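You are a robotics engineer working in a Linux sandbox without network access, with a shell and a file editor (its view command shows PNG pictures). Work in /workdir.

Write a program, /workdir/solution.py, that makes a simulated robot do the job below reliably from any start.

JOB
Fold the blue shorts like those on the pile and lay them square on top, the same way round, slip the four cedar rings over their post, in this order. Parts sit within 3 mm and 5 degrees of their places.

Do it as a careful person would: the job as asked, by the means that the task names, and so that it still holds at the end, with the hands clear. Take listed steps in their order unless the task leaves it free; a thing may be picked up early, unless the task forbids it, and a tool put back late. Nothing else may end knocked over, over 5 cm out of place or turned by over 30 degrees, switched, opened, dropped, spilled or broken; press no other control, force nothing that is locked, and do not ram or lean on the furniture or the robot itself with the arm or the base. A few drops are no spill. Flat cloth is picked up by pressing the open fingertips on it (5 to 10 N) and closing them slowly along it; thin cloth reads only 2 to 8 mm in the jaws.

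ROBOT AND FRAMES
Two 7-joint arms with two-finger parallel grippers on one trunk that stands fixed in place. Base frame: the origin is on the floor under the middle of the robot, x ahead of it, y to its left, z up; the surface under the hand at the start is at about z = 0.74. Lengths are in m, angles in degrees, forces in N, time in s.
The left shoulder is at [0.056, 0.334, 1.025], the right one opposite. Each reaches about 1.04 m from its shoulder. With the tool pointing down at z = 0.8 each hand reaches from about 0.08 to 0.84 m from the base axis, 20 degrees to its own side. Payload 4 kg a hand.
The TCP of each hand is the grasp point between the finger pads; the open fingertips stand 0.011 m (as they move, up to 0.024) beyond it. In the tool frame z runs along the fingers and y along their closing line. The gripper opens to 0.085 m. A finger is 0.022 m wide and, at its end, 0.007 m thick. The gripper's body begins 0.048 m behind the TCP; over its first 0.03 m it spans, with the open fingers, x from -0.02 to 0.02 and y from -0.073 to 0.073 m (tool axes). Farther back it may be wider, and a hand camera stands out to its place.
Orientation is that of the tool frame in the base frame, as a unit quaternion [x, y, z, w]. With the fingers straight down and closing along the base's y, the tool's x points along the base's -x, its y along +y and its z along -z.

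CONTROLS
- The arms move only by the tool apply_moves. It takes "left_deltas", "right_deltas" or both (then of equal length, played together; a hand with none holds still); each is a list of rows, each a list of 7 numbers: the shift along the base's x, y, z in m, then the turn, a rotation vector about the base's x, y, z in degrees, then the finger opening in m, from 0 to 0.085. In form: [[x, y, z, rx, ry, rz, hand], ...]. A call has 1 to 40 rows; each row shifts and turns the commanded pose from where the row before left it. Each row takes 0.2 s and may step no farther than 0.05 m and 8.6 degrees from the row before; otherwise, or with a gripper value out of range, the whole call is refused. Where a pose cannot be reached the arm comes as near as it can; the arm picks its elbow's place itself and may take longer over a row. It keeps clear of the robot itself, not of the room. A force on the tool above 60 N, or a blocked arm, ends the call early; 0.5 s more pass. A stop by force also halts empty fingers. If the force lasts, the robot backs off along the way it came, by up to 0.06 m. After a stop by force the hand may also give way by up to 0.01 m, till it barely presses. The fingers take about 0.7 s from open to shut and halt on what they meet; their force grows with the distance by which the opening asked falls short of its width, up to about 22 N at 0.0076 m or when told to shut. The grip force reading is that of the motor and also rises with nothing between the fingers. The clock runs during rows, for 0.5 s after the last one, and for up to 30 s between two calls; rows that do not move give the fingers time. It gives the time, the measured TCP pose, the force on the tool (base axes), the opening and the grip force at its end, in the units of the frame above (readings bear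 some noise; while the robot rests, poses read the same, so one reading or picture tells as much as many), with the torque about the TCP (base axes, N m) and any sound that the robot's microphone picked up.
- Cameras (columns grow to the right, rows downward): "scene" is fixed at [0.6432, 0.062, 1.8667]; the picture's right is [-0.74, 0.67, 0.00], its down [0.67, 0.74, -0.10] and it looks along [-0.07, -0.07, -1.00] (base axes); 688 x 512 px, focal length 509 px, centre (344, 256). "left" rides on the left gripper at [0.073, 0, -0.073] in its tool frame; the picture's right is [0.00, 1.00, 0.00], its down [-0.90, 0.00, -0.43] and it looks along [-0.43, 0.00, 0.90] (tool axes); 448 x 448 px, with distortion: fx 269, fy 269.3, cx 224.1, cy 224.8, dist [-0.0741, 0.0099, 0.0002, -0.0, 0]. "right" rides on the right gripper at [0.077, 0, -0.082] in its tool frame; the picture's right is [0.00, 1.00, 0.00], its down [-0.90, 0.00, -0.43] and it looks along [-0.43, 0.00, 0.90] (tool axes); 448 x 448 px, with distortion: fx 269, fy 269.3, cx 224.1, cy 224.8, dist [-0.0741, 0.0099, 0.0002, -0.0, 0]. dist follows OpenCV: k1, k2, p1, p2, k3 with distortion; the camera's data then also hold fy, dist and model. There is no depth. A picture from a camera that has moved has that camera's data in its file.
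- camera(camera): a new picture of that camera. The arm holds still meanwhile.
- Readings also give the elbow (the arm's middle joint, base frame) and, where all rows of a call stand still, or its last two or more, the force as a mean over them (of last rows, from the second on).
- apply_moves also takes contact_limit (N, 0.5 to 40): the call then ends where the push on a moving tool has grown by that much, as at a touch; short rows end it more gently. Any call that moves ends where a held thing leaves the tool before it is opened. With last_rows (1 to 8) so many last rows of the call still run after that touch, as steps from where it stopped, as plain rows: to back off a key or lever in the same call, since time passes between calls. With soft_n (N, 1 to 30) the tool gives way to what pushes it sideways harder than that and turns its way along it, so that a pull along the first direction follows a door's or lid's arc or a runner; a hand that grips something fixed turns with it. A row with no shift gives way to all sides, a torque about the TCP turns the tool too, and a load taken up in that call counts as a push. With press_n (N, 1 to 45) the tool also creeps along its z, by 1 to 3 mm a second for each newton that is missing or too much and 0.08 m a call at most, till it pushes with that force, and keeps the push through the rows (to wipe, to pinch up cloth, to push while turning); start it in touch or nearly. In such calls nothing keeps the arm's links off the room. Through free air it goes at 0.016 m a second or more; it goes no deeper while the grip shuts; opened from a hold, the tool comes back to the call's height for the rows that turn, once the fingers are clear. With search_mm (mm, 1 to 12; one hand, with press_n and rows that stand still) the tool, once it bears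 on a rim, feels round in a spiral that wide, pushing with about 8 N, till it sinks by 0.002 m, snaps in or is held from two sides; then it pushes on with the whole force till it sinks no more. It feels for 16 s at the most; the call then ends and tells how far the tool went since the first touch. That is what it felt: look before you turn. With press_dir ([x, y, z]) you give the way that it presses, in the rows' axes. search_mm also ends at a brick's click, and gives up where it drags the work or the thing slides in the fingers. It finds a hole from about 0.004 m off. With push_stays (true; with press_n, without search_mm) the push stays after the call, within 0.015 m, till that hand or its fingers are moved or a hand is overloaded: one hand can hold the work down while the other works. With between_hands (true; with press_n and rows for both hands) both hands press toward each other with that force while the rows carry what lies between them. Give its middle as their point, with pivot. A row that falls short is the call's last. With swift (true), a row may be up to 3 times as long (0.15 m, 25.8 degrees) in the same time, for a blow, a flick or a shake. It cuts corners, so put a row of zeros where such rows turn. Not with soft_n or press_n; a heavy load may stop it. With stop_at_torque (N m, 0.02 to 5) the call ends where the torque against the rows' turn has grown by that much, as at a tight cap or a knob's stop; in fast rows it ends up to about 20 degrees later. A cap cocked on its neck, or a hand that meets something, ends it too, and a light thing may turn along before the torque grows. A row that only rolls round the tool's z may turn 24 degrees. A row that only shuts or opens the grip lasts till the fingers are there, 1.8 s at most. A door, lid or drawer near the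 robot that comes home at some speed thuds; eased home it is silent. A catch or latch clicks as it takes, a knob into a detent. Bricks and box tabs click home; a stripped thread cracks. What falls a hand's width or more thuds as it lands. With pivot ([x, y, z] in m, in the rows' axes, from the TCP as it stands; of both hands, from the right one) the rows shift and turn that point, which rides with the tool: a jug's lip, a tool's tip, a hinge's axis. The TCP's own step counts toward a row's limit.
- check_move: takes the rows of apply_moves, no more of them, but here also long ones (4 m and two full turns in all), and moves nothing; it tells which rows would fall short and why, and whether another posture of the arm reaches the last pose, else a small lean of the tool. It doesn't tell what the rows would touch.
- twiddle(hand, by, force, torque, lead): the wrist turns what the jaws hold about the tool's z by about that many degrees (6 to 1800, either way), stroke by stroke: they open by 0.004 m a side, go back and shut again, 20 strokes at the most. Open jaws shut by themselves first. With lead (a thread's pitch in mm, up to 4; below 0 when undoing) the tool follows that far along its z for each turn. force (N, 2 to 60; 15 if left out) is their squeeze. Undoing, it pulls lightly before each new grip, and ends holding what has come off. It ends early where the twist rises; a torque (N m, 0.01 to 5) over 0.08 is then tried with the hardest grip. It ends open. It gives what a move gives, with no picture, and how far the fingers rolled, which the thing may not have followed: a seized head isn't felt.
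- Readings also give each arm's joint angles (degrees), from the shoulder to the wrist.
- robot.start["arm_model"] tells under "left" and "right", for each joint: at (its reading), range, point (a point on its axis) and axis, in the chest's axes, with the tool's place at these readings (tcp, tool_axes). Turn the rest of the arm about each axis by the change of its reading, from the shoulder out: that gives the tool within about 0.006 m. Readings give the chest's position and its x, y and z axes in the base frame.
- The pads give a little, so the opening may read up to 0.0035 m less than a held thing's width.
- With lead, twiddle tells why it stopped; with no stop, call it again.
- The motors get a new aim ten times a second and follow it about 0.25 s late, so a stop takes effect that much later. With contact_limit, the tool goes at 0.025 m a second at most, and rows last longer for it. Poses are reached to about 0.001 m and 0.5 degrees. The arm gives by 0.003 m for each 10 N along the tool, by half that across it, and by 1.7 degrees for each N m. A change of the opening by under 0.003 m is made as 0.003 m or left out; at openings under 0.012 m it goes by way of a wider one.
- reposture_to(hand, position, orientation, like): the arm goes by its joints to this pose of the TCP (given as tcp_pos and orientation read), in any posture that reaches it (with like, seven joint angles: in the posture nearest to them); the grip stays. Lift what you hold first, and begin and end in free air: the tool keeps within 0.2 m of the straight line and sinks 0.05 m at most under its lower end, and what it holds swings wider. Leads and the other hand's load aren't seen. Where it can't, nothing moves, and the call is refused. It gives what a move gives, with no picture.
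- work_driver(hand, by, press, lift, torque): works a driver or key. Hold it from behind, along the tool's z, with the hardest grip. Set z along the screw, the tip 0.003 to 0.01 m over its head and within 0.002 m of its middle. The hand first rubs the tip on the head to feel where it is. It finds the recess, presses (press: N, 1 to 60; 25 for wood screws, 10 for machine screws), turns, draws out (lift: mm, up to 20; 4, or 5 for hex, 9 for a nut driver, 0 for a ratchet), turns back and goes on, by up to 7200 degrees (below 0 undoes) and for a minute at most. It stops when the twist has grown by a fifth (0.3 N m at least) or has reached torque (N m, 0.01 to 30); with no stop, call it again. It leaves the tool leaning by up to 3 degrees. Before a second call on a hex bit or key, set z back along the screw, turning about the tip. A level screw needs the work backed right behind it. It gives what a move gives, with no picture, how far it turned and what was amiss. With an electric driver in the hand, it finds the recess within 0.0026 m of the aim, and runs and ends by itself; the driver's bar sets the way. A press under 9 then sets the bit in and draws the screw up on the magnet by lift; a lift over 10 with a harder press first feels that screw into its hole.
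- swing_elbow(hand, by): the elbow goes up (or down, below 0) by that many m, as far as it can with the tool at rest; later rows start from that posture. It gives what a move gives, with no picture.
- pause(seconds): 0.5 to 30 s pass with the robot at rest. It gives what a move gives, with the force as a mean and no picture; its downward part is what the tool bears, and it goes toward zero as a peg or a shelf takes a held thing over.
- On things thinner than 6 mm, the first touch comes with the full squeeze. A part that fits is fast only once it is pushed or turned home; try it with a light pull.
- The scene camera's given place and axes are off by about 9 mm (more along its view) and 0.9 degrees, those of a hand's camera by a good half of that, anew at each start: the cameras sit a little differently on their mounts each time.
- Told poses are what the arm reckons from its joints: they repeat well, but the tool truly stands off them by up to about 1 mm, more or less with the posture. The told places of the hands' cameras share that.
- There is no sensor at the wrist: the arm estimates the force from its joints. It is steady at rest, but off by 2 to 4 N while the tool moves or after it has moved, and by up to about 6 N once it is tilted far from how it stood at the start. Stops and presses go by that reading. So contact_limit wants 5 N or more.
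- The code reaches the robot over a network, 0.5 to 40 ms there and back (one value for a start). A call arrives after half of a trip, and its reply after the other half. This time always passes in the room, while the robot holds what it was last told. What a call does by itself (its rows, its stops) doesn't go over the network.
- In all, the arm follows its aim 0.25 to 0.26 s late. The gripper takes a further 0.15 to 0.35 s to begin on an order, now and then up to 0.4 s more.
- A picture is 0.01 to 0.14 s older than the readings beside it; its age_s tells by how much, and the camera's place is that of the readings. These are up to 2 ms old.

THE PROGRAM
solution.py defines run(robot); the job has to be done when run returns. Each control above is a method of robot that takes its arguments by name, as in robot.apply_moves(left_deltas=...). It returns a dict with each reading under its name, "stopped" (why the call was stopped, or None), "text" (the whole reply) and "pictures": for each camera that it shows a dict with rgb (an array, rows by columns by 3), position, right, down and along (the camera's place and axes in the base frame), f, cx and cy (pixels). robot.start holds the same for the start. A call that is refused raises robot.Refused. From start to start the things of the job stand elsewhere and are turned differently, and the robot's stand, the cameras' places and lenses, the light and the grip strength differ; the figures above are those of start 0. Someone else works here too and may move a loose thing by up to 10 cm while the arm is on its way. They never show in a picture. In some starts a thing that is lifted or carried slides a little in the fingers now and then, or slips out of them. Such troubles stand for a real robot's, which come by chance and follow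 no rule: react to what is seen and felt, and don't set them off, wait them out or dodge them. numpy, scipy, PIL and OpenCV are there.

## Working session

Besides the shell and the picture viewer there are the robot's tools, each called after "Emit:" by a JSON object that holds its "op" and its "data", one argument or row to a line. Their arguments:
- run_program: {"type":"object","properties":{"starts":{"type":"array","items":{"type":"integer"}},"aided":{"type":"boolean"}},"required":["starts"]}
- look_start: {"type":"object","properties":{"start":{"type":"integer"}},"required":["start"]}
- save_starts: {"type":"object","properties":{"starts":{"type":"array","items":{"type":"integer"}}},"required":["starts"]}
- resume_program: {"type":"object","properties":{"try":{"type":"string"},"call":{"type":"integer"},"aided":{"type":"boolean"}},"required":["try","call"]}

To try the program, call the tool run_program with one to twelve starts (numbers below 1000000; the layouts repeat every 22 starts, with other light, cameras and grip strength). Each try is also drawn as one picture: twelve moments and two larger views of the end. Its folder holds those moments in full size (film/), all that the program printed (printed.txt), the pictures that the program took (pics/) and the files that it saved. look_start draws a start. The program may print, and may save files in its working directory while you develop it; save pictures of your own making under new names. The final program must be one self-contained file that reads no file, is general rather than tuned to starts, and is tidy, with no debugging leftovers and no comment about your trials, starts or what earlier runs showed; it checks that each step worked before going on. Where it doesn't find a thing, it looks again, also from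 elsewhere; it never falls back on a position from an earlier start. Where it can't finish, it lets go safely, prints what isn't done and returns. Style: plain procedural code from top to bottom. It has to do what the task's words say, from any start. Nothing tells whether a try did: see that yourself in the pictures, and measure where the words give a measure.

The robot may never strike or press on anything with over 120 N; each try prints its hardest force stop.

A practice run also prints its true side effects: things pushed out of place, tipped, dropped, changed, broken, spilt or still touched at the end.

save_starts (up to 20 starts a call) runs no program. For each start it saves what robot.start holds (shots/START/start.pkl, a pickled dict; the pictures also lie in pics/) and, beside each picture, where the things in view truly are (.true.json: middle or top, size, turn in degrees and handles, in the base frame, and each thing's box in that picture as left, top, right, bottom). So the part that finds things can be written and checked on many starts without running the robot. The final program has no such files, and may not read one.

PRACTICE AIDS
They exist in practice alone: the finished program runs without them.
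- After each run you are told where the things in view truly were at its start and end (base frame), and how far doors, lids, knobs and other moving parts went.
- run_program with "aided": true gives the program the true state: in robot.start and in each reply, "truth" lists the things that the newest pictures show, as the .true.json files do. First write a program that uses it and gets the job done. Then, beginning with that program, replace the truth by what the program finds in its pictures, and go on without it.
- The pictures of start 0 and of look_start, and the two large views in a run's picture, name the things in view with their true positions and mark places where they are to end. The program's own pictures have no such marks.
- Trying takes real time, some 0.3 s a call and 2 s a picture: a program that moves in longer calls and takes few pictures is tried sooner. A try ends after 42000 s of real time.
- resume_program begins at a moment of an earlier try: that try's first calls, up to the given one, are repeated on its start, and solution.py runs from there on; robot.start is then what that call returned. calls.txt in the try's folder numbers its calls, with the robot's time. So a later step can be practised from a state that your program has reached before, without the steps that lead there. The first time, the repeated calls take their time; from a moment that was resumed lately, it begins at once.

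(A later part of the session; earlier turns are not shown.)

View /workdir/v/a.png

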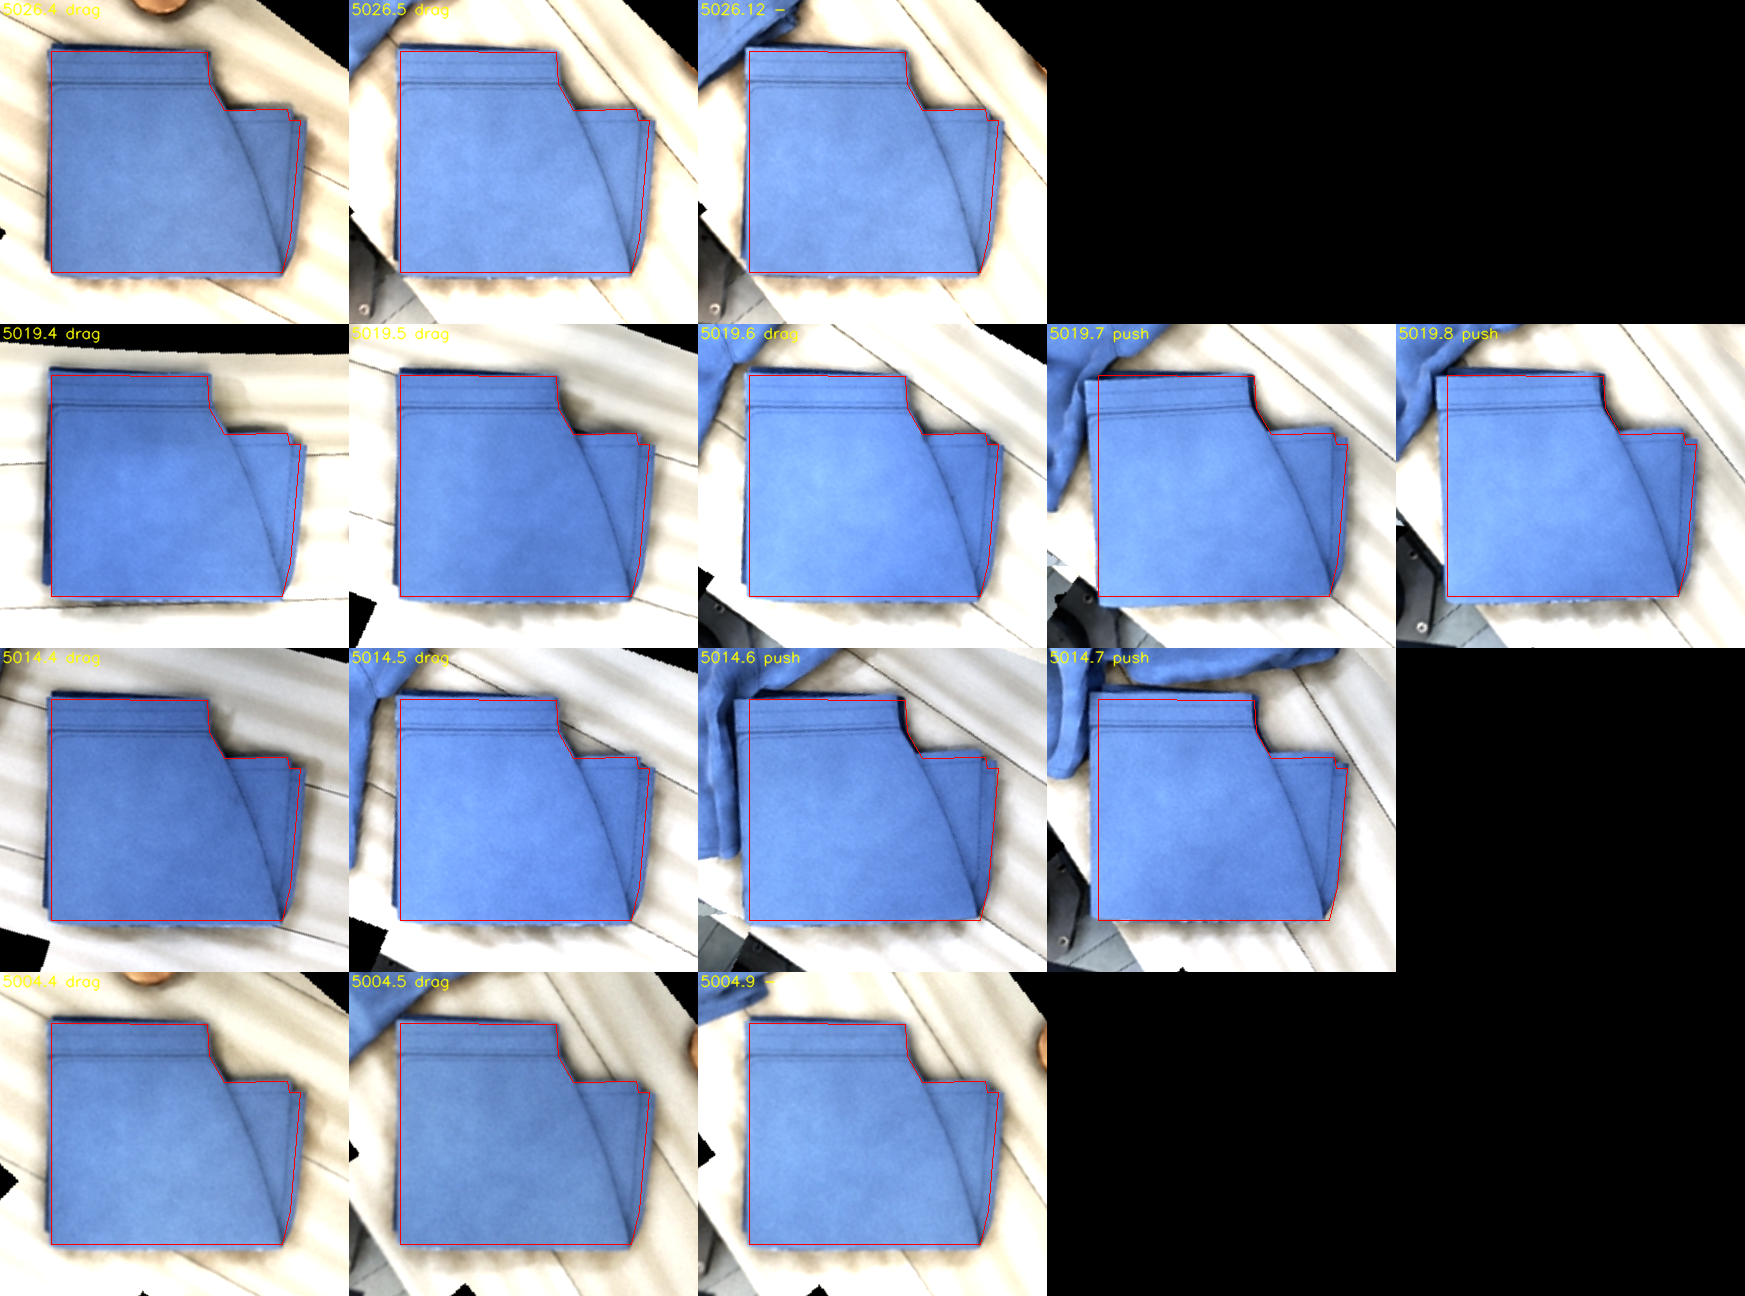

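```bash
cd /workdir; cat src/f.py
```

```text
# ---------------------------------------------------------------- handling the cloth

HEAP, WAIST_BITE, CROSS_BITES, CROSS_FOLD, END_PITCH, LAYER = 0.075, 0.068, {"left": 0.04, "right": 0.063}, 0.244, 45, 0.0022
MOST_STEPS, MOST_SECONDS = 100, 35000


def fingertip(hand):
    return position(hand) + orientation(hand).apply([0, 0, 0.02])


def holding(hand, tip, rotation):
    """The pose that has the shut fingertips at tip, tipped as far as the reach needs and clear of table and pile."""
    rotation = reaching(hand, tip - rotation.apply([0, 0, 0.02]), rotation)
    rotation = reaching(hand, tip - rotation.apply([0, 0, 0.02]), rotation)
    p = tip - rotation.apply([0, 0, 0.02])
    ground = TABLE + 0.003 + PILE_HEIGHT * (on_pile(p, 0.04) > 0)
    return at(p, max(p[2], ground + hangs_below(rotation, 0.035))), rotation


def grip_way(hand, point, inward, opening, bite=0.0, layers=0, facing=None, lean=0):
    """Waypoints that press the open fingertips on the cloth, and waypoints that close them.

    Without a bite both fingers close on the point. With one, the point is on the cloth's edge: the inner finger rests on
    the layers that far inside while the outer one sweeps along the table and gathers them.
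    """
    def tipping(width):
        return turn(leftward(inward), -min(np.degrees(layers * LAYER / (width + 0.008)), 13))

    def pose(width, rotation):
        tipped = tipping(width) * rotation
        sweep = inward * (bite - width - 0.004) + tipping(width).apply(inward) * (width / 2 + 0.004) - 0.0035 * UP
        return at(point, TABLE + 0.001) + (sweep if bite else 0) - tip_offset(tipped, width), tipped

    wrists = [point + inward * (bite and bite - width / 2) - WRIST * tipping(width).apply(-UP) for width in (opening, 0.014)]
    rotation = level(hand, at(max(wrists, key=lambda p: span(p, shoulder(hand))), TABLE + 0.07), inward, lean)
    if facing is not None and rotation.apply([1, 0, 0]) @ facing < 0 and lean_of(rotation) < 28:
        rotation = rotation * turn(UP, 180)
    p, tipped = pose(opening, rotation)
    down = [(p + height * UP, tipped, opening, rows) for height, rows in ((0.05, 1), (0.008, 2), (0, 1))]
    widths = np.linspace(opening, 0.014, 5)[1:] if bite else [0.045] * int(opening > 0.055)
    return down, [(*pose(width, rotation), width) for width in widths] + [(*pose(0.014 if bite else 0.035, rotation), 0.0)]


def pinch_way(hand, point, closing, opening, lean=0):
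    """A pinch that closes along the given direction if the arm can manage that, else as near to it as it can."""
    easiest = wrap(2 * (outward(hand, point) + 90 - heading(closing))) / 2
    for part in np.linspace(0.7 * (lean > 0), 1, 10):
        inward = way(heading(closing) + part * easiest)
        if lean_of(level(hand, at(point, TABLE + 0.05), inward)) < 56 and strain(hand, point, inward) < 0.015:
            break
    return grip_way(hand, point, inward, opening, lean=lean)


def manageable(ways):
    """Whether the arms reach these grips and keep clear of each other."""
    poses = {hand: ways[hand][0][0][:2] for hand in ways}
    return all(slack(hand, *poses[hand]) > -0.006 for hand in ways) and (len(ways) == 1 or crowding(
        {hand: poses[hand][0] for hand in HANDS}, {hand: poses[hand][1].apply(UP) for hand in HANDS}) < 0.015)


def pinches(points, closings, opening):
    """Ways for the left and the right hand to pinch two points, leaning apart if the arms need the room. Or None."""
    if off_table(np.array(points), 0.008).any():
        return None
    for leans in ((0, 0), (32, 0), (0, 32), (32, 32), (52, 0), (0, 52), (52, 52)):
        ways = {hand: pinch_way(hand, point, closing, opening, lean) for hand, point, closing, lean in zip(HANDS, points, closings, leans)}
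        if manageable(ways):
            return ways
    return None


def hover(hand, p, rotation):
    above = at(p, TABLE + HOVER - 0.03)
    return travel(hand, above, reaching(hand, above, rotation))


def holds(hand):
    return now["opening"][hand] == 0 and 0.0012 < gap(hand) < 0.032


def let_go(aways):
    """Open, and draw each hand off the cloth along its direction."""
    ways = {}
    for hand, away in aways.items():
        p, rotation = position(hand), orientation(hand)
        off, clear = p + 0.04 * away + 0.018 * UP, at(p + 0.05 * away, max(p[2] + 0.018, TABLE + HOVER))
        off, clear = (q - over(np.linalg.norm(q - shoulder(hand)), 1.015) * way(outward(hand, q)) for q in (off, clear))
        ways[hand] = [(None, None, min(gap(hand) + 0.028, OPEN)), (off, reaching(hand, off, rotation)),
                      (clear, reaching(hand, clear, rotation), OPEN)]
    if not move(ways):
        for hand in aways:
            rise(hand)


def unroll():
    """Let go of the cross fold: the outer fingers sweep the gathered cloth out again, then both hands draw back."""
    ways = {}
    for hand in HANDS:
        rotation, opening = orientation(hand), CROSS_BITES[hand] + 0.015
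        swept = position(hand) + (opening - gap(hand)) / 2 * unit(at(position(hand) - position(other(hand)))) + 0.004 * UP
        back = swept - 0.05 * rotation.apply(UP) + 0.02 * UP
        ways[hand] = [(swept, rotation, opening, 2), (back,), (at(back, TABLE + HOVER), None, OPEN)]
    if not move(ways):
        for hand in HANDS:
            rise(hand)


def grip(ways):
    """Take the cloth with each hand along its waypoints. If any hand misses, all let go."""
    for hand in sorted(HANDS, key=lambda hand: hand == now["looked"], reverse=True):
        hover(hand, *ways[hand][0][0][:2]) if hand in ways else rest(hand)
    move({hand: ways[hand][0] for hand in ways})
    if all(np.linalg.norm(position(hand) - ways[hand][0][-1][0]) < 0.02 for hand in ways):
        move({hand: ways[hand][1] for hand in ways})
    if all(holds(hand) for hand in ways):
        return True
    let_go({hand: np.zeros(3) for hand in ways})
    return False


def carry(ways):
    """Play waypoints with cloth in hand. After a stop, go on with the rest, so that the cloth still comes down gently."""
    while not move(ways) and any(holds(hand) for hand in ways):
        reached = np.argmin(sum(np.linalg.norm(np.array([p[0] for p in ways[hand]]) - position(hand), axis=1) for hand in ways))
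        ways = {hand: points[reached + 1:] for hand, points in ways.items()}
        if not all(ways.values()):
            break
    return all(holds(hand) for hand in ways)


def within_reach(tips):
    """Places for the fingertips, shifted together until the arms can hold cloth there."""
    front, ahead = now["table"]
    for hand in list(tips) * 6:
        arm = tips[hand] - shoulder(hand)
        pull = (over(0.36, span(arm, 0)) - over(np.linalg.norm(arm), 1.03)) * unit(at(arm)) - over((tips[hand] - front) @ ahead, 0.63) * ahead
        tips = {h: tip + pull for h, tip in tips.items()}
    return tips


def tauten(height, most):
    """Lift the cloth, draw the hands apart until it pulls, and tell how far apart they should stay."""
    middle, line = (fingertip("left") + fingertip("right")) / 2, at(fingertip("left") - fingertip("right"))

    def apart(width):
        tips = within_reach({hand: at(middle + SIDE[hand] * width / 2 * unit(line), TABLE + height) for hand in HANDS})
        return {hand: [holding(hand, tips[hand], orientation(hand))] for hand in HANDS}

    width = span(line, 0) - 0.006
    if carry(apart(width)) and most > width:
        move(apart(most), step=np.clip((most - width) / 25, 0.003, 0.005), contact_limit=7)
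    return np.linalg.norm(fingertip("left") - fingertip("right")) - 0.003


def lay(lead, plan, width, lengths, onto_pile=False):
    """Lift the cloth with both hands till it hangs free, then lower it on a slope so that it comes to lie flat behind them."""
    _, place, forward = plan
    ground, pitch = TABLE + onto_pile * (PILE_HEIGHT + 0.006), onto_pile * END_PITCH
    middle, line = (fingertip("left") + fingertip("right")) / 2, fingertip("left") - fingertip("right")
    first, last = (wrap(heading(v) - 90) + 90 for v in (line, SIDE[lead] * leftward(forward)))

    def tips(centre, angle, hang):
        heights = {hand: ground + 0.01 + hang * (lengths[hand] + 0.02) for hand in HANDS}
        half = np.sqrt(width ** 2 - (heights["left"] - heights["right"]) ** 2) / 2
        return within_reach({hand: at(centre + SIDE[hand] * half * way(angle), heights[hand]) for hand in HANDS})

    run = (place - sum(tips(place - (max(lengths.values()) + 0.08) * forward, last, 1).values()) / 2) @ forward
    stages = [(middle + part * (place - run * forward - middle), first + part * (last - first), hang, 0, rows)
              for part, hang, rows in ((0.1, 0.85, 1), (0.3, 1, 1), (0.55, 1, 1), (0.85, 1, 1), (1, 1, 3))]
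    stages += [(place - part * run * forward, last, hang, 1 - part, 3) for part, hang in ((0.8, 0.83), (0.55, 0.56), (0.28, 0.28), (0, 0))]

    def waypoints(hand, lean):
        yaw = outward(hand, position(hand)) + wrap(yaw_of(orientation(hand)) - outward(hand, position(hand)))
        for centre, angle, hang, laid, rows in stages:
            tip = tips(centre, angle, hang)[hand]
            out = outward(hand, tip)
            rotation = turn(way(angle - 90), -13 * SIDE[hand] * (width < 0.25)) * upright(out + np.clip(yaw + angle - first - out, -140, 140))
            yield *holding(hand, tip, turn(leftward(forward), pitch * laid) * turn(way(out - 90), lean) * rotation), None, rows

    def tightness(ways):
        places = {hand: np.array([point[0] for point in ways[hand]]) for hand in HANDS}
        return over(crowding(places, {hand: np.array([point[1].apply(UP) for point in ways[hand]]) for hand in HANDS}), 0.01).sum()

    held = carry(min(({hand: list(waypoints(hand, lean)) for hand, lean in zip(HANDS, leans)}
                      for leans in ((0, 0), (35, 0), (0, 35), (60, 0), (0, 60))), key=tightness))
    now["released"] = [fingertip(hand) for hand in HANDS]
    held = held and span(np.mean(now["released"], 0), place) < 0.04
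    if onto_pile:
        unroll()
    else:
        let_go({hand: unit(0.6 * forward + SIDE[hand] * way(last)) for hand in HANDS})
    now["shorts"] = np.array([place - 0.5 * max(lengths.values()) * forward])
    return held


def fetch(a, b):
    """Pull the shorts by one of two points to where the hands can take both."""
    spots = on_table(np.arange(0.04, 0.5, 0.02)[:, None], np.arange(-0.4, 0.5, 0.02)).reshape(-1, 3)
    blocked = on_pile(spots, 0.08) + sum(over(0.15, span(spots, thing["place"])) for thing in now["things"])
    options = []
    for point, second in ((a, b), (b, a)):
        follows = spots + unit(at(second - spots)) * np.minimum(span(second, spots), span(a, b))[:, None]
        cost = np.minimum(taking_cost(spots, follows), taking_cost(follows, spots)) + 10 * blocked
        cost += 10 * (on_pile((spots + point) / 2, 0.06) + on_pile((spots + now["shorts"].mean(0)) / 2, 0.06))
        cost += 0.1 * abs(span(spots, point) - 0.15) + over(span(a, b), span(second, spots))
        cost += 3 * over(dot(unit(at(spots - point)), unit(at(now["shorts"].mean(0) - point))), -0.1)
        for hand in HANDS:
            total = cost + 10 * (strain(hand, point) + strain(hand, spots)) + 30 * off_table(point, 0.015)
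            options.append((total.min(), hand, point, spots[total.argmin()]))
    _, hand, point, goal = min(options, key=lambda option: option[0])
    if grip({hand: pinch_way(hand, point, unit(at(goal - point)), 0.045)}):
        rotation = upright(yaw_of(orientation(hand)))
        carry({hand: [holding(hand, at(p, TABLE + z), rotation) for p, z in ((point, 0.04), (goal, 0.04), (goal, 0.012))]})
        let_go({hand: unit(at(goal - point))})


def corner_pairs(view, corners, waist, inset):
    """Pairs of points to hang the shorts from, the best first: worth, left point, right point, the hand at the waist.

    Good ones are sewn corners at both ends of a long, smooth edge, best of all a side seam; in a heap, those farthest
    apart. Bad ones have a twist between them, or are the last pair again.
    """
    found, pairs, cells = [], [], view["points"][view["mask"] > 0][::10]
    lobes = [view["points"][lobe][::5] for lobe in blobs(view["distance"] < -0.043, 12)]
    for point, inward, sewn in corners:
        if waist and span(waist["band"], point).min() < 0.085:
            sewn = 1 if not waist["seam"] or span(point, waist["seam"][0]) > 0.16 else -0.5
        lobe = min(((span(lobe, point).min(), k) for k, lobe in enumerate(lobes + [point + 0.16 * inward[None]])))[1]
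        found.append((point + inset * inward, 0.05 * sewn + now["dice"].normal(0, 0.01 * min(now["tries"], 4)), lobe))
    for k, (a, first, lobe) in enumerate(found):
        for b, second, second_lobe in found[:k]:
            if span(a, b) > 0.19:
                left, holder = (dot(cells - a, leftward(b - a)) > 0).mean(), None
                inner = 0.01 * np.sign(left - 0.5) * leftward(unit(b - a))
                worth = (0.42 - abs(span(a, b) - 0.42)) * (5 if view["area"] < HEAP else 1)
                worth += first + second - 2 * view["area"] * min(left, 1 - left)
                worth -= min(0.2 * roughness(view, a + inner, b + inner), 0.1) + 0.3 * (lobe != second_lobe)
                worth -= 0.2 * all(min(span(a, p), span(b, p)) < 0.07 for p in now["released"])
                for end, side in waist["sides"] if waist else []:
                    for hand, p, q in (("left", a, b), ("right", b, a)):
                        if span(p, end) < 0.05:
                            worth += max(0.6 * (unit(q - p) @ side - 0.8), -0.06)
                            holder = hand if unit(q - p) @ side > 0.8 else holder
                pairs += [(worth, a, b, holder), (worth, b, a, holder and other(holder))]
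    return sorted(pairs, key=lambda pair: -pair[0])


def lead_for(view, left, right):
    """The hand that leads when cloth held at these points is laid the same way up. Turned over, its held edge would curl."""
    aside = dot(view["edge"] - right, leftward(left - right))
    return "left" if aside.max() + aside.min() > 0 else "right"


def open_out(view, pairs):
    """Hang the shorts from one of these pairs of points and lay them down again.

    Pinched well inside the outline, only the uppermost layer comes along, so that a fold falls open.
    """
    def cost(pair):
        worth, left, right, holder = pair
        return 0.1 * (taking_cost(left, right) + now["openings"][lead_for(view, left, right), holder][0]) - worth

    for worth, *points, holder in sorted(pairs[:10], key=cost):
        ways = pinches(points, [way(outward(hand, p) + 90) for hand, p in zip(HANDS, points)], 0.05)
        if ways:
            if grip(ways):
                lead, width = lead_for(view, *points), tauten(0.28, 0.475)
                width = width if width < 0.466 else 0.4
                lay(lead, plan_opening(lead, width, holder), width, dict.fromkeys(HANDS, 0.44))
            return
    fetch(*pairs[0][1:3])


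def spreading_grips(ends):
    """The hand that leads, the plan for laying down, and both hands' ways to the ends of the waistband. Or None."""
    options = []
    for lead in HANDS:
        points, closings = zip(*ends[::SIDE[lead]])
        ways = pinches(points, closings, 0.04)
        if ways:
            plan = plan_spreading(lead, heading(points[0] - points[1]))
            options.append((taking_cost(*points) + plan[0], lead, plan, ways))
    return min(options, key=lambda option: option[0])[1:] if options else None


def spread(lead, plan, ways):
    """Hang the shorts from both ends of the waistband and lay them flat. False if the hands did not get both ends."""
    return grip(ways) and lay(lead, plan, tauten(0.25, WAIST - 0.03), dict.fromkeys(HANDS, 0.44))


def halving_grips(view, seam, down):
    """The hand for the hems, both hands' ways to their grips, and where the fingers meet the two hems. Or None."""
    legs = find_legs(view, seam - BAND * down, down)
    if not legs:
        return None
    middle = leave(view, seam, -down)
    down = unit(at((legs[0] + legs[1]) / 2 - middle))
    tips = [corner - 0.025 * down + side * 0.02 * leftward(down) for corner, side in zip(legs, (1, -1))]
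    across = unit(at(tips[1] - tips[0]))
    across = across if span(*tips) > 0.04 and abs(across @ down) < 0.45 else -leftward(down)
    hems = (tips[0] + tips[1]) / 2
    for lead in sorted(HANDS, key=lambda hand: halving_cost(hand, middle, hems) + now["halving"][hand][0]):
        for lean in (0, 40, 54):
            ways = {lead: grip_way(lead, hems, across, OPEN),
                    other(lead): grip_way(other(lead), middle, down, OPEN, WAIST_BITE, 2, lean=lean)}
            if manageable(ways):
                return lead, ways, tips
    return None


def slide(hand, start, end):
    """Press the shut fingertips on the cloth and push it along the table."""
    (press, _), (slid, _) = (pinch_way(hand, p, way(outward(hand, p) + 90), 0.0) for p in (start, end))
    rest(other(hand))
    hover(hand, *press[0][:2])
    go(hand, opening=0.0)
    move({hand: press + [(*slid[-1][:3], 3), slid[0]]})


def halve(lead, ways, tips):
    """Fold the flat shorts lengthwise: hang them from their middle line and lay them down sideways.

    Returns the way from hems to waist of the folded shorts, or None.
    """
    if span(*tips) > 0.066:
        for tip, second in (tips, tips[::-1]):
            slide(lead, tip, (tip + second) / 2 + 0.027 * unit(tip - second))
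    if grip(ways) and lay(lead, now["halving"][lead], tauten(0.15, LENGTH - 0.02), {lead: 0.25, other(lead): 0.19}):
        return -leftward(now["halving"][lead][2])
    return None


def fold_grip(hand, view, origin, ahead):
    """A hand's ways to its end of the cross fold, closing as nearly along the fold as the arm's reach allows."""
    inward, bite = -SIDE[hand] * leftward(ahead), CROSS_BITES[hand]
    on_fold = placed((HALVED[0, 0] - CROSS_FOLD, 0.13), origin, ahead)
    easier = np.sign(wrap(2 * (outward(hand, leave(view, on_fold, -inward)) + 90 - heading(inward))))
    for skew in range(0, 31, 6):
        along = way(heading(inward) + easier * skew)
        point = leave(view, on_fold - 0.8 * bite * (along @ ahead) * ahead, -inward)
        down, closing = grip_way(hand, point, along, bite + 0.02, bite, 3.5, ahead)
        if all(slack(hand, *pose[:2]) > -0.004 for pose in down + closing):
            break
    return down, closing


def stack(view, origin, ahead, thinnest):
    """Take the halved shorts at both ends of their cross fold, let waist and legs hang, and lay them on the pile.

    Returns None if the grip missed or is too thin to hold both side seams, else whether the fold was brought to its place.
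    """
    if not grip({hand: fold_grip(hand, view, origin, ahead) for hand in HANDS}):
        return None
    if gap("right") < thinnest:
        return unroll()
    middle = (fingertip("left") + fingertip("right")) / 2
    sides = np.percentile((view["edge"] - middle) @ -leftward(ahead), (1, 99))
    place = placed((FOLDED_LENGTH + 0.009 - CROSS_FOLD, FOLDED_WIDTH / 2 - 0.009 - sides.mean()), *now["pile"])
    width = span(fingertip("left"), fingertip("right"))
    return lay("right", (0, place, -now["pile"][1]), width, dict.fromkeys(HANDS, CROSS_FOLD), onto_pile=True)


def touch_down(hand, point, closing, opening):
    """Lower the fingertips until they press on cloth of unknown thickness."""
    down, _ = pinch_way(hand, point, closing, opening)
    p, rotation = down[-1][:2]
    rest(other(hand))
    hover(hand, p, rotation)
    go(hand, p + 0.095 * UP, rotation, opening)
    go(hand, p + PILE_HEIGHT * (on_pile(point, 0) > 0) * UP, contact_limit=6)


def smooth(point):
    """Flatten the shorts on the pile: set the fingertips on them and open them across."""
    hand = nearest(point)
    touch_down(hand, point, leftward(now["pile"][1]), 0.013)
    rotation = orientation(hand)
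    tip = position(hand) + tip_offset(rotation, 0.013) + 0.003 * UP
    move({hand: [(tip - tip_offset(rotation, opening), rotation, opening) for opening in np.linspace(0.013, 0.08, 5)]})
    rise(hand)


def take_up(point):
    """Pinch the uppermost layer at a point, lift the shorts by it and draw them out over the free part of the table."""
    hand = nearest(point)
    touch_down(hand, point, way(outward(hand, point) + 90), 0.05)
    go(hand, position(hand) - 0.001 * UP, opening=0.0)
    if not holds(hand):
        return let_go({hand: np.zeros(3)})
    _, place, forward = now["spreading"][min(HANDS, key=lambda lead: now["spreading"][lead][0])]
    tips = [at(point, TABLE + 0.55)] + [at(place - back * forward, TABLE + z) for back, z in ((0.42, 0.55), (0.24, 0.25), (0, 0.01))]
    carry({hand: [holding(hand, within_reach({hand: tip})[hand], upright(outward(hand, tip))) for tip in tips]})
    let_go({hand: forward})
    now["shorts"] = np.array([place - 0.25 * forward])


def find_shorts(height, thickness):
    """Look at the shorts where they should be, or else search the table."""
    view = look(now["shorts"].mean(0), height, thickness)
    if view is None:
        places = [p for p in find_blue(scan()) if on_pile(p, 0) == 0]
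        view = look(places[0]) if places else None
    if view:
        now["shorts"] = view["edge"]
    return view


def lateness():
    """How much of the patience for folding is used up, from 0 to 1."""
    return max(now["steps"] / MOST_STEPS, (time.monotonic() - now["began"]) / MOST_SECONDS)


def flatten_and_halve():
    """Work the shorts flat and fold them lengthwise. Returns the way from their hems to their waist, or None."""
    spreads = tangled = stuck = 0
    while lateness() < 1:
        small = len(now["shorts"]) > 1 and np.ptp(now["shorts"], axis=0).max() < 0.36
        view = find_shorts(0.33 if small else 0.48, 0.012 if small else 0.005)
        now["steps"] += 1
        if view is None or view["area"] < 0.035:
            take_up((view["middle"] if view else placed(PILE_MIDDLE, *now["pile"])) + at(now["dice"].normal(0, 0.01, 3)))
            continue
        corners = find_corners(view)
        waist = find_waist(view, corners) if view["area"] > HEAP else None
        grips = waist and waist["seam"] and view["area"] > 0.148 and halving_grips(view, *waist["seam"])
        if grips:
            ahead = halve(*grips)
            if ahead is not None:
                return ahead
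            continue
        whole = waist and waist["whole"] and spreads < (6 if view["area"] > 0.18 else 3)
        ends = waist["ends"] if whole else waist and view["area"] > 0.16 and not spreads and waist["tucked"]
        grips = ends and spreading_grips(ends)
        if grips:
            spreads += 1 if not spread(*grips) else 3 if whole else 2
            continue
        spreads, tangled, stuck = 0, (tangled + 1) * (view["area"] < 0.125), stuck + (view["area"] >= 0.125)
        if waist and stuck > 3:
            corners, waist, stuck = [corner for corner in corners if span(waist["band"], corner[0]).min() > 0.12], None, 0
        pairs = corner_pairs(view, corners, waist, 0.05 if tangled % 5 == 3 else 0.024)
        if pairs and tangled % 5 < 4:
            open_out(view, pairs)
        else:
            take_up(pairs[0][1] if pairs else view["middle"])
        now["tries"] += 1
    return None


def laid_out(points, origin, ahead):
    """Points as distances ahead of and to the right of an origin."""
    return (points - origin) @ np.c_[ahead, -leftward(ahead)]


def halved_neatly(view, origin, ahead):
    """Whether the halved shorts fill their outline, with no layer of the waist sagging out of it."""
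    edge = laid_out(view["edge"][::3], origin, ahead)
    inside = np.array([cv2.pointPolygonTest(np.float32(HALVED), tuple(point), True) for point in edge.tolist()])
    faults = -inside[edge[:, 0] > 0.12].min(initial=0) / 0.02, -inside.min() / 0.03, inside.max() / 0.035
    return max(faults) < 1 + 8 * over(lateness(), 0.7)


def lies_neatly(bare):
    """Whether the shorts on the pile are smooth, show their waistband along its far side, and stick out nowhere."""
    view = look(placed(PILE_MIDDLE, *now["pile"]), 0.5, PILE_HEIGHT + 0.01, pile=True)
    band = find_band(view) if view else None
    if band is None:
        return False
    outline, band = laid_out(view["edge"], *now["pile"]), laid_out(band, *now["pile"])
    now.update(outline=outline, height=PILE_HEIGHT + 0.01)
    beyond = np.c_[-outline, outline - (FOLDED_LENGTH, FOLDED_WIDTH)].max(1)
    beyond = np.minimum(beyond / 0.0155, sample(bare, "distance", view["edge"]) / 0.007)
    slopes = np.hypot(*np.gradient(cv2.GaussianBlur(view["shade"], (0, 0), 1.5)))
    creases = slopes[depth_in(view["points"], *now["pile"], (0.03, 0.2), (-0.19, -0.05)) > 0].mean()
    short = FOLDED_LENGTH - BAND - band[:, 0].mean()
    return max(beyond.max(), creases / 0.02, abs(short - 0.01) / 0.018) < 1 + over(lateness(), 0.3)


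def fold_and_stack(ahead):
    """Put the halved shorts on the pile and judge them there. What is not neat is opened out again while there is time."""
    now["steps"] += 1
    for thinnest in (0.0035, 0.003, 0):
        view = find_shorts(0.44, 0.008)
        if view is None:
            return False
        origin, ahead, *_ = fit_shape(view, HALVED, [heading(ahead)])
        if not halved_neatly(view, origin, ahead):
            leg = placed((-0.18, 0.23), origin, ahead)
            if view["area"] < 0.14 and sample(view, "distance", leg) < -0.02:
                take_up(leg)
            return False
        bare = look_at_pile()
        find_pile(bare)
        laid = stack(view, origin, ahead, thinnest) if bare else None
        if laid is not None:
            for spot in ((0.04, 0.215), (0.04, 0.07)) if laid else ():
                smooth(placed(spot, *now["pile"]))
            neat = lies_neatly(bare) and laid
            if neat or lateness() > 0.88:
                now["shorts"] = np.zeros((0, 3))
            else:
                now.update(outline=PILE, height=PILE_HEIGHT - 0.004)
                take_up(placed((FOLDED_LENGTH - 0.035, 0.15), *now["pile"]))
            return neat
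    return False


def fold_shorts():
    """Work the shorts from a heap to the pile. Each step is judged by the next look, and a bad one is undone."""
    now.update(steps=0, tries=0, released=[UP], dice=np.random.default_rng(0))
    plan_unfolding()
    for attempt in range(4):
        view = find_shorts(0.33, 0.012) if barred(now["berth"]) else None
        pairs = view and barred(now["berth"]) and corner_pairs(view, find_corners(view), None, 0.024)
        if pairs:
            open_out(view, pairs)
            now["tries"] += 1
    move_pile(now["berth"], 0.025, True)
    now["berth"] = now["pile"]
    plan_unfolding()
    while len(now["shorts"]) and lateness() < 1:
        ahead = flatten_and_halve()
        if ahead is not None and fold_and_stack(ahead):
            return True
    return False
```

```bash
cd /workdir; cat src/m.py; cat src/z.py; cat sl.py
```

```text
"""Fold the shorts like those on the pile, lay them on top, then slip the cedar rings over their post."""
import time
from itertools import zip_longest

import cv2
import numpy as np
from scipy.ndimage import gaussian_filter1d, maximum_filter1d
from scipy.optimize import least_squares, minimize
from scipy.sparse.csgraph import dijkstra
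from scipy.spatial import KDTree
from scipy.spatial.transform import Rotation

UP = np.array([0.0, 0.0, 1.0])
HANDS = ("left", "right")
SIDE = {"left": 1, "right": -1}
UPPER_ARM, FOREARM, WRIST = 0.4208, 0.3143, 0.3095
OPEN, HOVER = 0.085, 0.16
TABLE, TABLE_LENGTH, TABLE_DEPTH = 0.74, 1.6, 0.72
RING_RADIUS, RING_THICKNESS, POST_RADIUS, POST_HEIGHT = 0.021, 0.015, 0.042, 0.085
RESTING = TABLE + RING_THICKNESS / 2
WAIST, BAND, LENGTH, FOLDED_LENGTH, FOLDED_WIDTH, PILE_HEIGHT = 0.36, 0.04, 0.465, 0.26, 0.294, 0.032
# Outlines as (ahead, to the right), from the left end of the cross fold: the shorts folded lengthwise, and the pile.
HALVED = np.array([(0.25, 0), (-0.22, 0.024), (-0.22, 0.29), (-0.06, 0.287), (0.12, 0.243), (0.21, 0.195), (0.25, 0.19)])
PILE = np.array([(0, 0), (0.26, 0), (0.258, 0.184), (0.221, 0.186), (0.19, 0.204), (0.191, 0.278),
                 (0.178, 0.28), (0.178, 0.294), (0.04, 0.282), (0, 0.272)])
PILE_MIDDLE, PILE_GYRATION = (0.127, 0.145), 0.09
# Stretches of the pile's sides that a finger can push on, each running clockwise.
PILE_SIDES = np.array([((-0.01, 0.26), (-0.01, 0.03)), ((0.025, -0.012), (0.23, -0.012)),
                       ((0.272, 0.03), (0.272, 0.16)), ((0.16, 0.301), (0.025, 0.301))])
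CELL = 0.002
now = {}


# ---------------------------------------------------------------- geometry

def unit(v):
    return v / np.maximum(np.linalg.norm(v, axis=-1, keepdims=True), 1e-9)


def way(degrees):
    angle = np.radians(degrees)
    return np.stack([np.cos(angle), np.sin(angle), 0 * angle], -1)


def heading(v):
    return np.degrees(np.arctan2(v[..., 1], v[..., 0]))


def wrap(degrees):
    return (degrees + 180) % 360 - 180


def at(p, z=0.0):
    return p * [1, 1, 0] + z * UP


def leftward(v):
    return np.cross(UP, v)


def dot(a, b):
    return (a * b).sum(-1)


def span(a, b):
    return np.linalg.norm(at(a - b), axis=-1)


def over(value, limit):
    return np.maximum(value - limit, 0)


def frame(z, x):
    z = unit(z)
    x = unit(x - z * (x @ z))
    return Rotation.from_matrix(np.stack([x, np.cross(z, x), z], 1))


def turn(axis, degrees):
    return Rotation.from_rotvec(unit(np.asarray(axis, float)) * np.radians(degrees))


def depth_in(points, origin, ahead, lengthwise, leftwise):
    """How deep points lie in a level rectangle, given by its ranges ahead of and to the left of an origin."""
    a, b = dot(points - origin, ahead), dot(points - origin, leftward(ahead))
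    return over(np.min([a - lengthwise[0], lengthwise[1] - a, b - leftwise[0], leftwise[1] - b], 0), 0)


# ---------------------------------------------------------------- arms

def shoulder(hand):
    return now["shoulder"][hand]


def other(hand):
    return "right" if hand == "left" else "left"


def nearest(*points):
    return min(HANDS, key=lambda hand: max(span(p, shoulder(hand)) for p in points))


def position(hand):
    return np.array(now["reading"][hand + "_tcp_pos"])


def orientation(hand):
    return Rotation.from_quat(now["reading"][hand + "_orientation"])


def gap(hand):
    return now["reading"][hand + "_finger_gap"]


def elbow_for(wrist):
    """The raised elbow for a wrist, both measured from the shoulder."""
    reach = np.clip(np.linalg.norm(wrist, axis=-1, keepdims=True), 0.2, UPPER_ARM + FOREARM - 0.001)
    along = unit(wrist)
    base = (UPPER_ARM ** 2 - FOREARM ** 2 + reach ** 2) / (2 * reach)
    return base * along + np.sqrt(UPPER_ARM ** 2 - base ** 2) * unit(UP - along * along[..., 2:])


def slack(hand, p, rotation):
    """How far (m) a pose of the tool is inside the arm's limits."""
    z = rotation.apply(UP)
    wrist = p - WRIST * z - shoulder(hand)
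    reach = np.linalg.norm(wrist)
    bend = np.degrees(np.arccos(np.clip(unit(wrist - elbow_for(wrist)) @ z, -1, 1)))
    return min(UPPER_ARM + FOREARM - 0.012 - reach, reach - 0.27, (110 - bend) / 300)


def posture(hand, p, rotation):
    """Joint angles for a pose, with the elbow up."""
    wrist = p - WRIST * rotation.apply(UP) - shoulder(hand)
    upper, fore = unit(elbow_for(wrist)), unit(wrist - elbow_for(wrist))
    bend = np.degrees(np.arccos(upper @ fore))
    upper_frame = frame(upper, fore)
    hand_frame = (upper_frame * turn([0, 1, 0], bend)).inv() * rotation * turn(UP, 180)
    angles = []
    for joint in (upper_frame, hand_frame):
        a, b, c = joint.as_euler("ZYZ", degrees=True)
        angles.append((wrap(a + 180), -b, wrap(c + 180)) if abs(c if joint is upper_frame else a) > 90 else (a, b, c))
    (a, b, c), (d, e, f) = angles
    return [float(q) for q in (-SIDE[hand] * a, b, SIDE[hand] * c, bend, SIDE[hand] * d, e, SIDE[hand] * f)]


def lean_needed(hand, p, rotation, axis, most=110):
    """The least turn of the tool about an axis with which the arm reaches p."""
    options = []
    for lean in sorted(range(-50, most + 1, 2), key=abs):
        options.append((slack(hand, p, turn(axis, lean) * rotation), lean))
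        if options[-1][0] > 0:
            break
    return max(options)[1]


def reaching(hand, p, rotation):
    """The rotation, tipped away from the shoulder or toward it as far as the reach needs."""
    axis = np.cross(rotation.apply(UP), p - shoulder(hand))
    return turn(axis, lean_needed(hand, p, rotation, axis)) * rotation


def upright(yaw):
    """Fingers straight down, with the camera on the side of this heading."""
    return frame(-UP, way(yaw))


def level(hand, p, closing, least=0):
    """Fingers that close level along a direction, the camera outward, leaning as far as the reach needs."""
    toward = leftward(closing) * (1 if leftward(closing) @ (p - shoulder(hand)) >= 0 else -1)
    axis, rotation = -leftward(toward), upright(heading(toward))
    return turn(axis, max(least, lean_needed(hand, p, rotation, axis, 64))) * rotation


def lean_of(rotation):
    return np.degrees(np.arccos(np.clip(-rotation.apply(UP)[2], -1, 1)))


def yaw_of(rotation):
    return heading((turn(np.cross(rotation.apply(UP), -UP), lean_of(rotation)) * rotation).apply([1, 0, 0]))


def outward(hand, p):
    return heading(p - shoulder(hand))


def tip_length(opening):
    """How far the fingertips stand beyond the TCP."""
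    return 0.024 - 0.93 * (0.057 - np.sqrt(0.057 ** 2 - (opening / 2 - 0.005) ** 2))


def tip_offset(rotation, opening):
    """From the TCP to the lowest point of the fingertips, midway between them."""
    x, _, z = rotation.as_matrix().T
    return z * tip_length(opening) - x * 0.010 * np.clip(4 * x[2], -1, 1)


def hand_corners(opening):
    """Corners of the fingertips, the knuckles and the camera, in the tool's frame."""
    parts = [(0.011, opening / 2 + 0.007, tip_length(opening)), (0.02, 0.063 + 0.12 * opening, -0.048)]
    corners = [(sx * x, sy * y, z) for x, y, z in parts for sx in (1, -1) for sy in (1, -1)]
    return np.array(corners + [(0.11, 0.03, -0.065), (0.11, -0.03, -0.065)])


def hangs_below(rotation, opening):
    """How far the lowest part of the hand lies under the TCP."""
    return -rotation.apply(hand_corners(opening))[:, 2].min()


def move(ways, step=0.048, **options):
    """Play waypoints (position, rotation, opening, least rows) for one or both hands. None keeps a value."""
    last = {h: (position(h), orientation(h), now["opening"][h]) for h in ways}
    rows = {h: [] for h in ways}
    for points in zip_longest(*ways.values(), fillvalue=(None,)):
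        count, steps = 1, {}
        for h, point in zip(ways, points):
            point = (*point, None, None, None)
            goal = [old if new is None else new for old, new in zip(last[h], point)]
            shift, roll = goal[0] - last[h][0], (goal[1] * last[h][1].inv()).as_rotvec(degrees=True)
            count = max(count, np.linalg.norm(shift) / step, np.linalg.norm(roll) / 8.4, point[3] or 1)
            steps[h], last[h] = (shift, roll, last[h][2], goal[2]), goal
        count = int(np.ceil(count))
        for h, (shift, roll, first, final) in steps.items():
            for opening in np.linspace(first, final, count + 1)[1:]:
                rows[h].append([float(v) for v in (*shift / count, *roll / count, opening)])
    for first in range(0, len(rows[h]), 40):
        part = {h: rows[h][first:first + 40] for h in ways}
        now["reading"] = now["robot"].apply_moves(**{h + "_deltas": part[h] for h in ways}, **options)
        now["opening"].update({h: part[h][-1][6] for h in ways})
        if now["reading"]["stopped"]:
            return False
    return all(np.linalg.norm(position(h) - last[h][0]) < 0.025 for h in ways)


def go(hand, p=None, rotation=None, opening=None, rows=None, **options):
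    return move({hand: [(p, rotation, opening, rows)]}, **options)


def rise(hand):
    """Take an empty hand straight up to where it can travel, and open it."""
    p = at(position(hand), max(position(hand)[2], TABLE + HOVER))
    if p[2] > position(hand)[2] + 0.025 or now["opening"][hand] < OPEN:
        go(hand, p, reaching(hand, p, orientation(hand)), OPEN)


def travel(hand, p, rotation):
    """Bring an empty hand through free air to a pose, in the usual posture."""
    robot = now["robot"]
    rise(hand)
    try:
        now["reading"] = robot.reposture_to(hand=hand, position=[float(v) for v in p],
                                            orientation=[float(v) for v in rotation.as_quat()],
                                            like=posture(hand, p, rotation))
    except robot.Refused:
        go(hand, p, rotation)
    return np.linalg.norm(position(hand) - p) < 0.01


def rest(hand):
    p = shoulder(hand) + 0.40 * way(35 * SIDE[hand])
    if np.linalg.norm(position(hand) - p) > 0.01:
        travel(hand, p, upright(35 * SIDE[hand]))


def begin(robot):
    start = robot.start
    now.update(began=time.monotonic(), robot=robot, reading=start)
    now.update(opening={}, shoulder={}, mount={c: np.zeros(6) for c in start["pictures"]})
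    for hand in HANDS:
        now["shoulder"][hand] = np.add(start["chest position"], start["arm_model"][hand]["point"][1])
        now["opening"][hand] = OPEN


# ---------------------------------------------------------------- the job

def run(robot):
    begin(robot)
    if not survey():
        print("Not done: the shorts, the pile, the post or the rings were not found; nothing was moved.")
    else:
        place = now["pile"]
        make_room()
        if not fold_shorts():
            print("Not done: the shorts do not lie folded on the pile.")
        if not move_pile(place, 0.007, False):
            print("Not done: the pile is not back in its place.")
        if not return_post():
            print("Not done: the post is not back in its place.")
        if not thread_rings():
            print("Not done: not all four rings are on the post.")
    for hand in HANDS:
        rise(hand)
    for hand in HANDS:
        rest(hand)
# replay the geometry of each logged stack: poses per stage
import sys,re,glob,pickle,numpy as np
from fake import module
def cases(pats):
  for d in sorted(sum((glob.glob(f'runs/{a}*') for a in pats),[])):
    L=open(d+'/log.txt').read().split('\n')
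    for i,l in enumerate(L):
        if l.startswith('> stack'):
            m=module(); m.now.update(pickle.load(open(d+'/world.pkl','rb')))
            m.now['shoulder']={'left':np.array([.057,.334,1.025]),'right':np.array([.057,-.334,1.025])}
            k=int([x for x in L[:i] if x.startswith('VIEW')][-2].split()[1]); z=np.load(f'{d}/v{k:02d}.npz')
            v=m.read_cloth(m.grid(z['origin']+[.6,.6,0],.6,m.CELL),z['rgb'].astype(np.float32),z['mask']>0)
            o,a=[np.array(eval(x)) for x in re.findall(r'\[.*?\]',l)[:2]]
            P=[x for x in L[:i] if x.startswith('PILE ')][-1]; mid=np.array(eval(re.findall(r'\[.*?\]',P)[0])); ah=m.way(float(P.split('] ')[1].split()[0]))
            m.now['pile']=(mid-m.placed(m.PILE_MIDDLE,0,ah),ah)
            yield d[5:].replace('start',''),m,v,o,a
def setpose(m,poses):
    m.now['reading']={}
    for h,p in poses.items(): m.now['reading'].update({h+'_tcp_pos':p[0],h+'_orientation':p[1].as_quat(),h+'_finger_gap':.007})
    m.now['opening']={h:0 for h in m.HANDS}
def replay(m,v,o,a):
    got={}
    def grip(ways): got['grip']=ways; setpose(m,{h:ways[h][1][-1] for h in ways}); return True
    def carry(ways): got['ways']=ways; return True
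    m.grip,m.carry,m.unroll=grip,carry,lambda:None
    m.stack(v,o,a,0); return got
def describe(m,W):
    N=len(W['left']); out=[]
    for k in range(N):
        P={h:W[h][k][0] for h in m.HANDS}; R={h:W[h][k][1] for h in m.HANDS}; line=m.unit(m.at(P['left']+R['left'].apply([0,0,.02])-P['right']-R['right'].apply([0,0,.02])))
        c=m.crowding(P,{h:R[h].apply(m.UP) for h in m.HANDS}); s=''
        for h in m.HANDS:
            y=R[h].apply([0,1,0]); y=y*np.sign(y@line); z=R[h].apply(m.UP); fw=np.cross(line,m.UP)
            s+=f" | {h[0]} d{m.span(P[h],m.shoulder(h)):.2f} pitch{np.degrees(np.arctan2(z@fw,-z[2])):4.0f} roll{np.degrees(np.arcsin(y[2])):4.0f} twist{np.degrees(np.arcsin(y@fw)):4.0f} sl{m.slack(h,P[h],R[h])*1000:4.0f}"
        out.append(f"  {k} crowd {c*1000:3.0f}"+s)
    return out
if __name__=='__main__':
    for name,m,v,o,a in cases(sys.argv[1:]):
        g=replay(m,v,o,a); print(name,'pile',np.round(m.placed(m.PILE_MIDDLE,*m.now['pile']),2),round(m.heading(m.now['pile'][1])),'strip',round(m.heading(a)))
        print(*describe(m,{h:[g['grip'][h][1][-1]]+g['ways'][h] for h in m.HANDS}),sep='\n')
```

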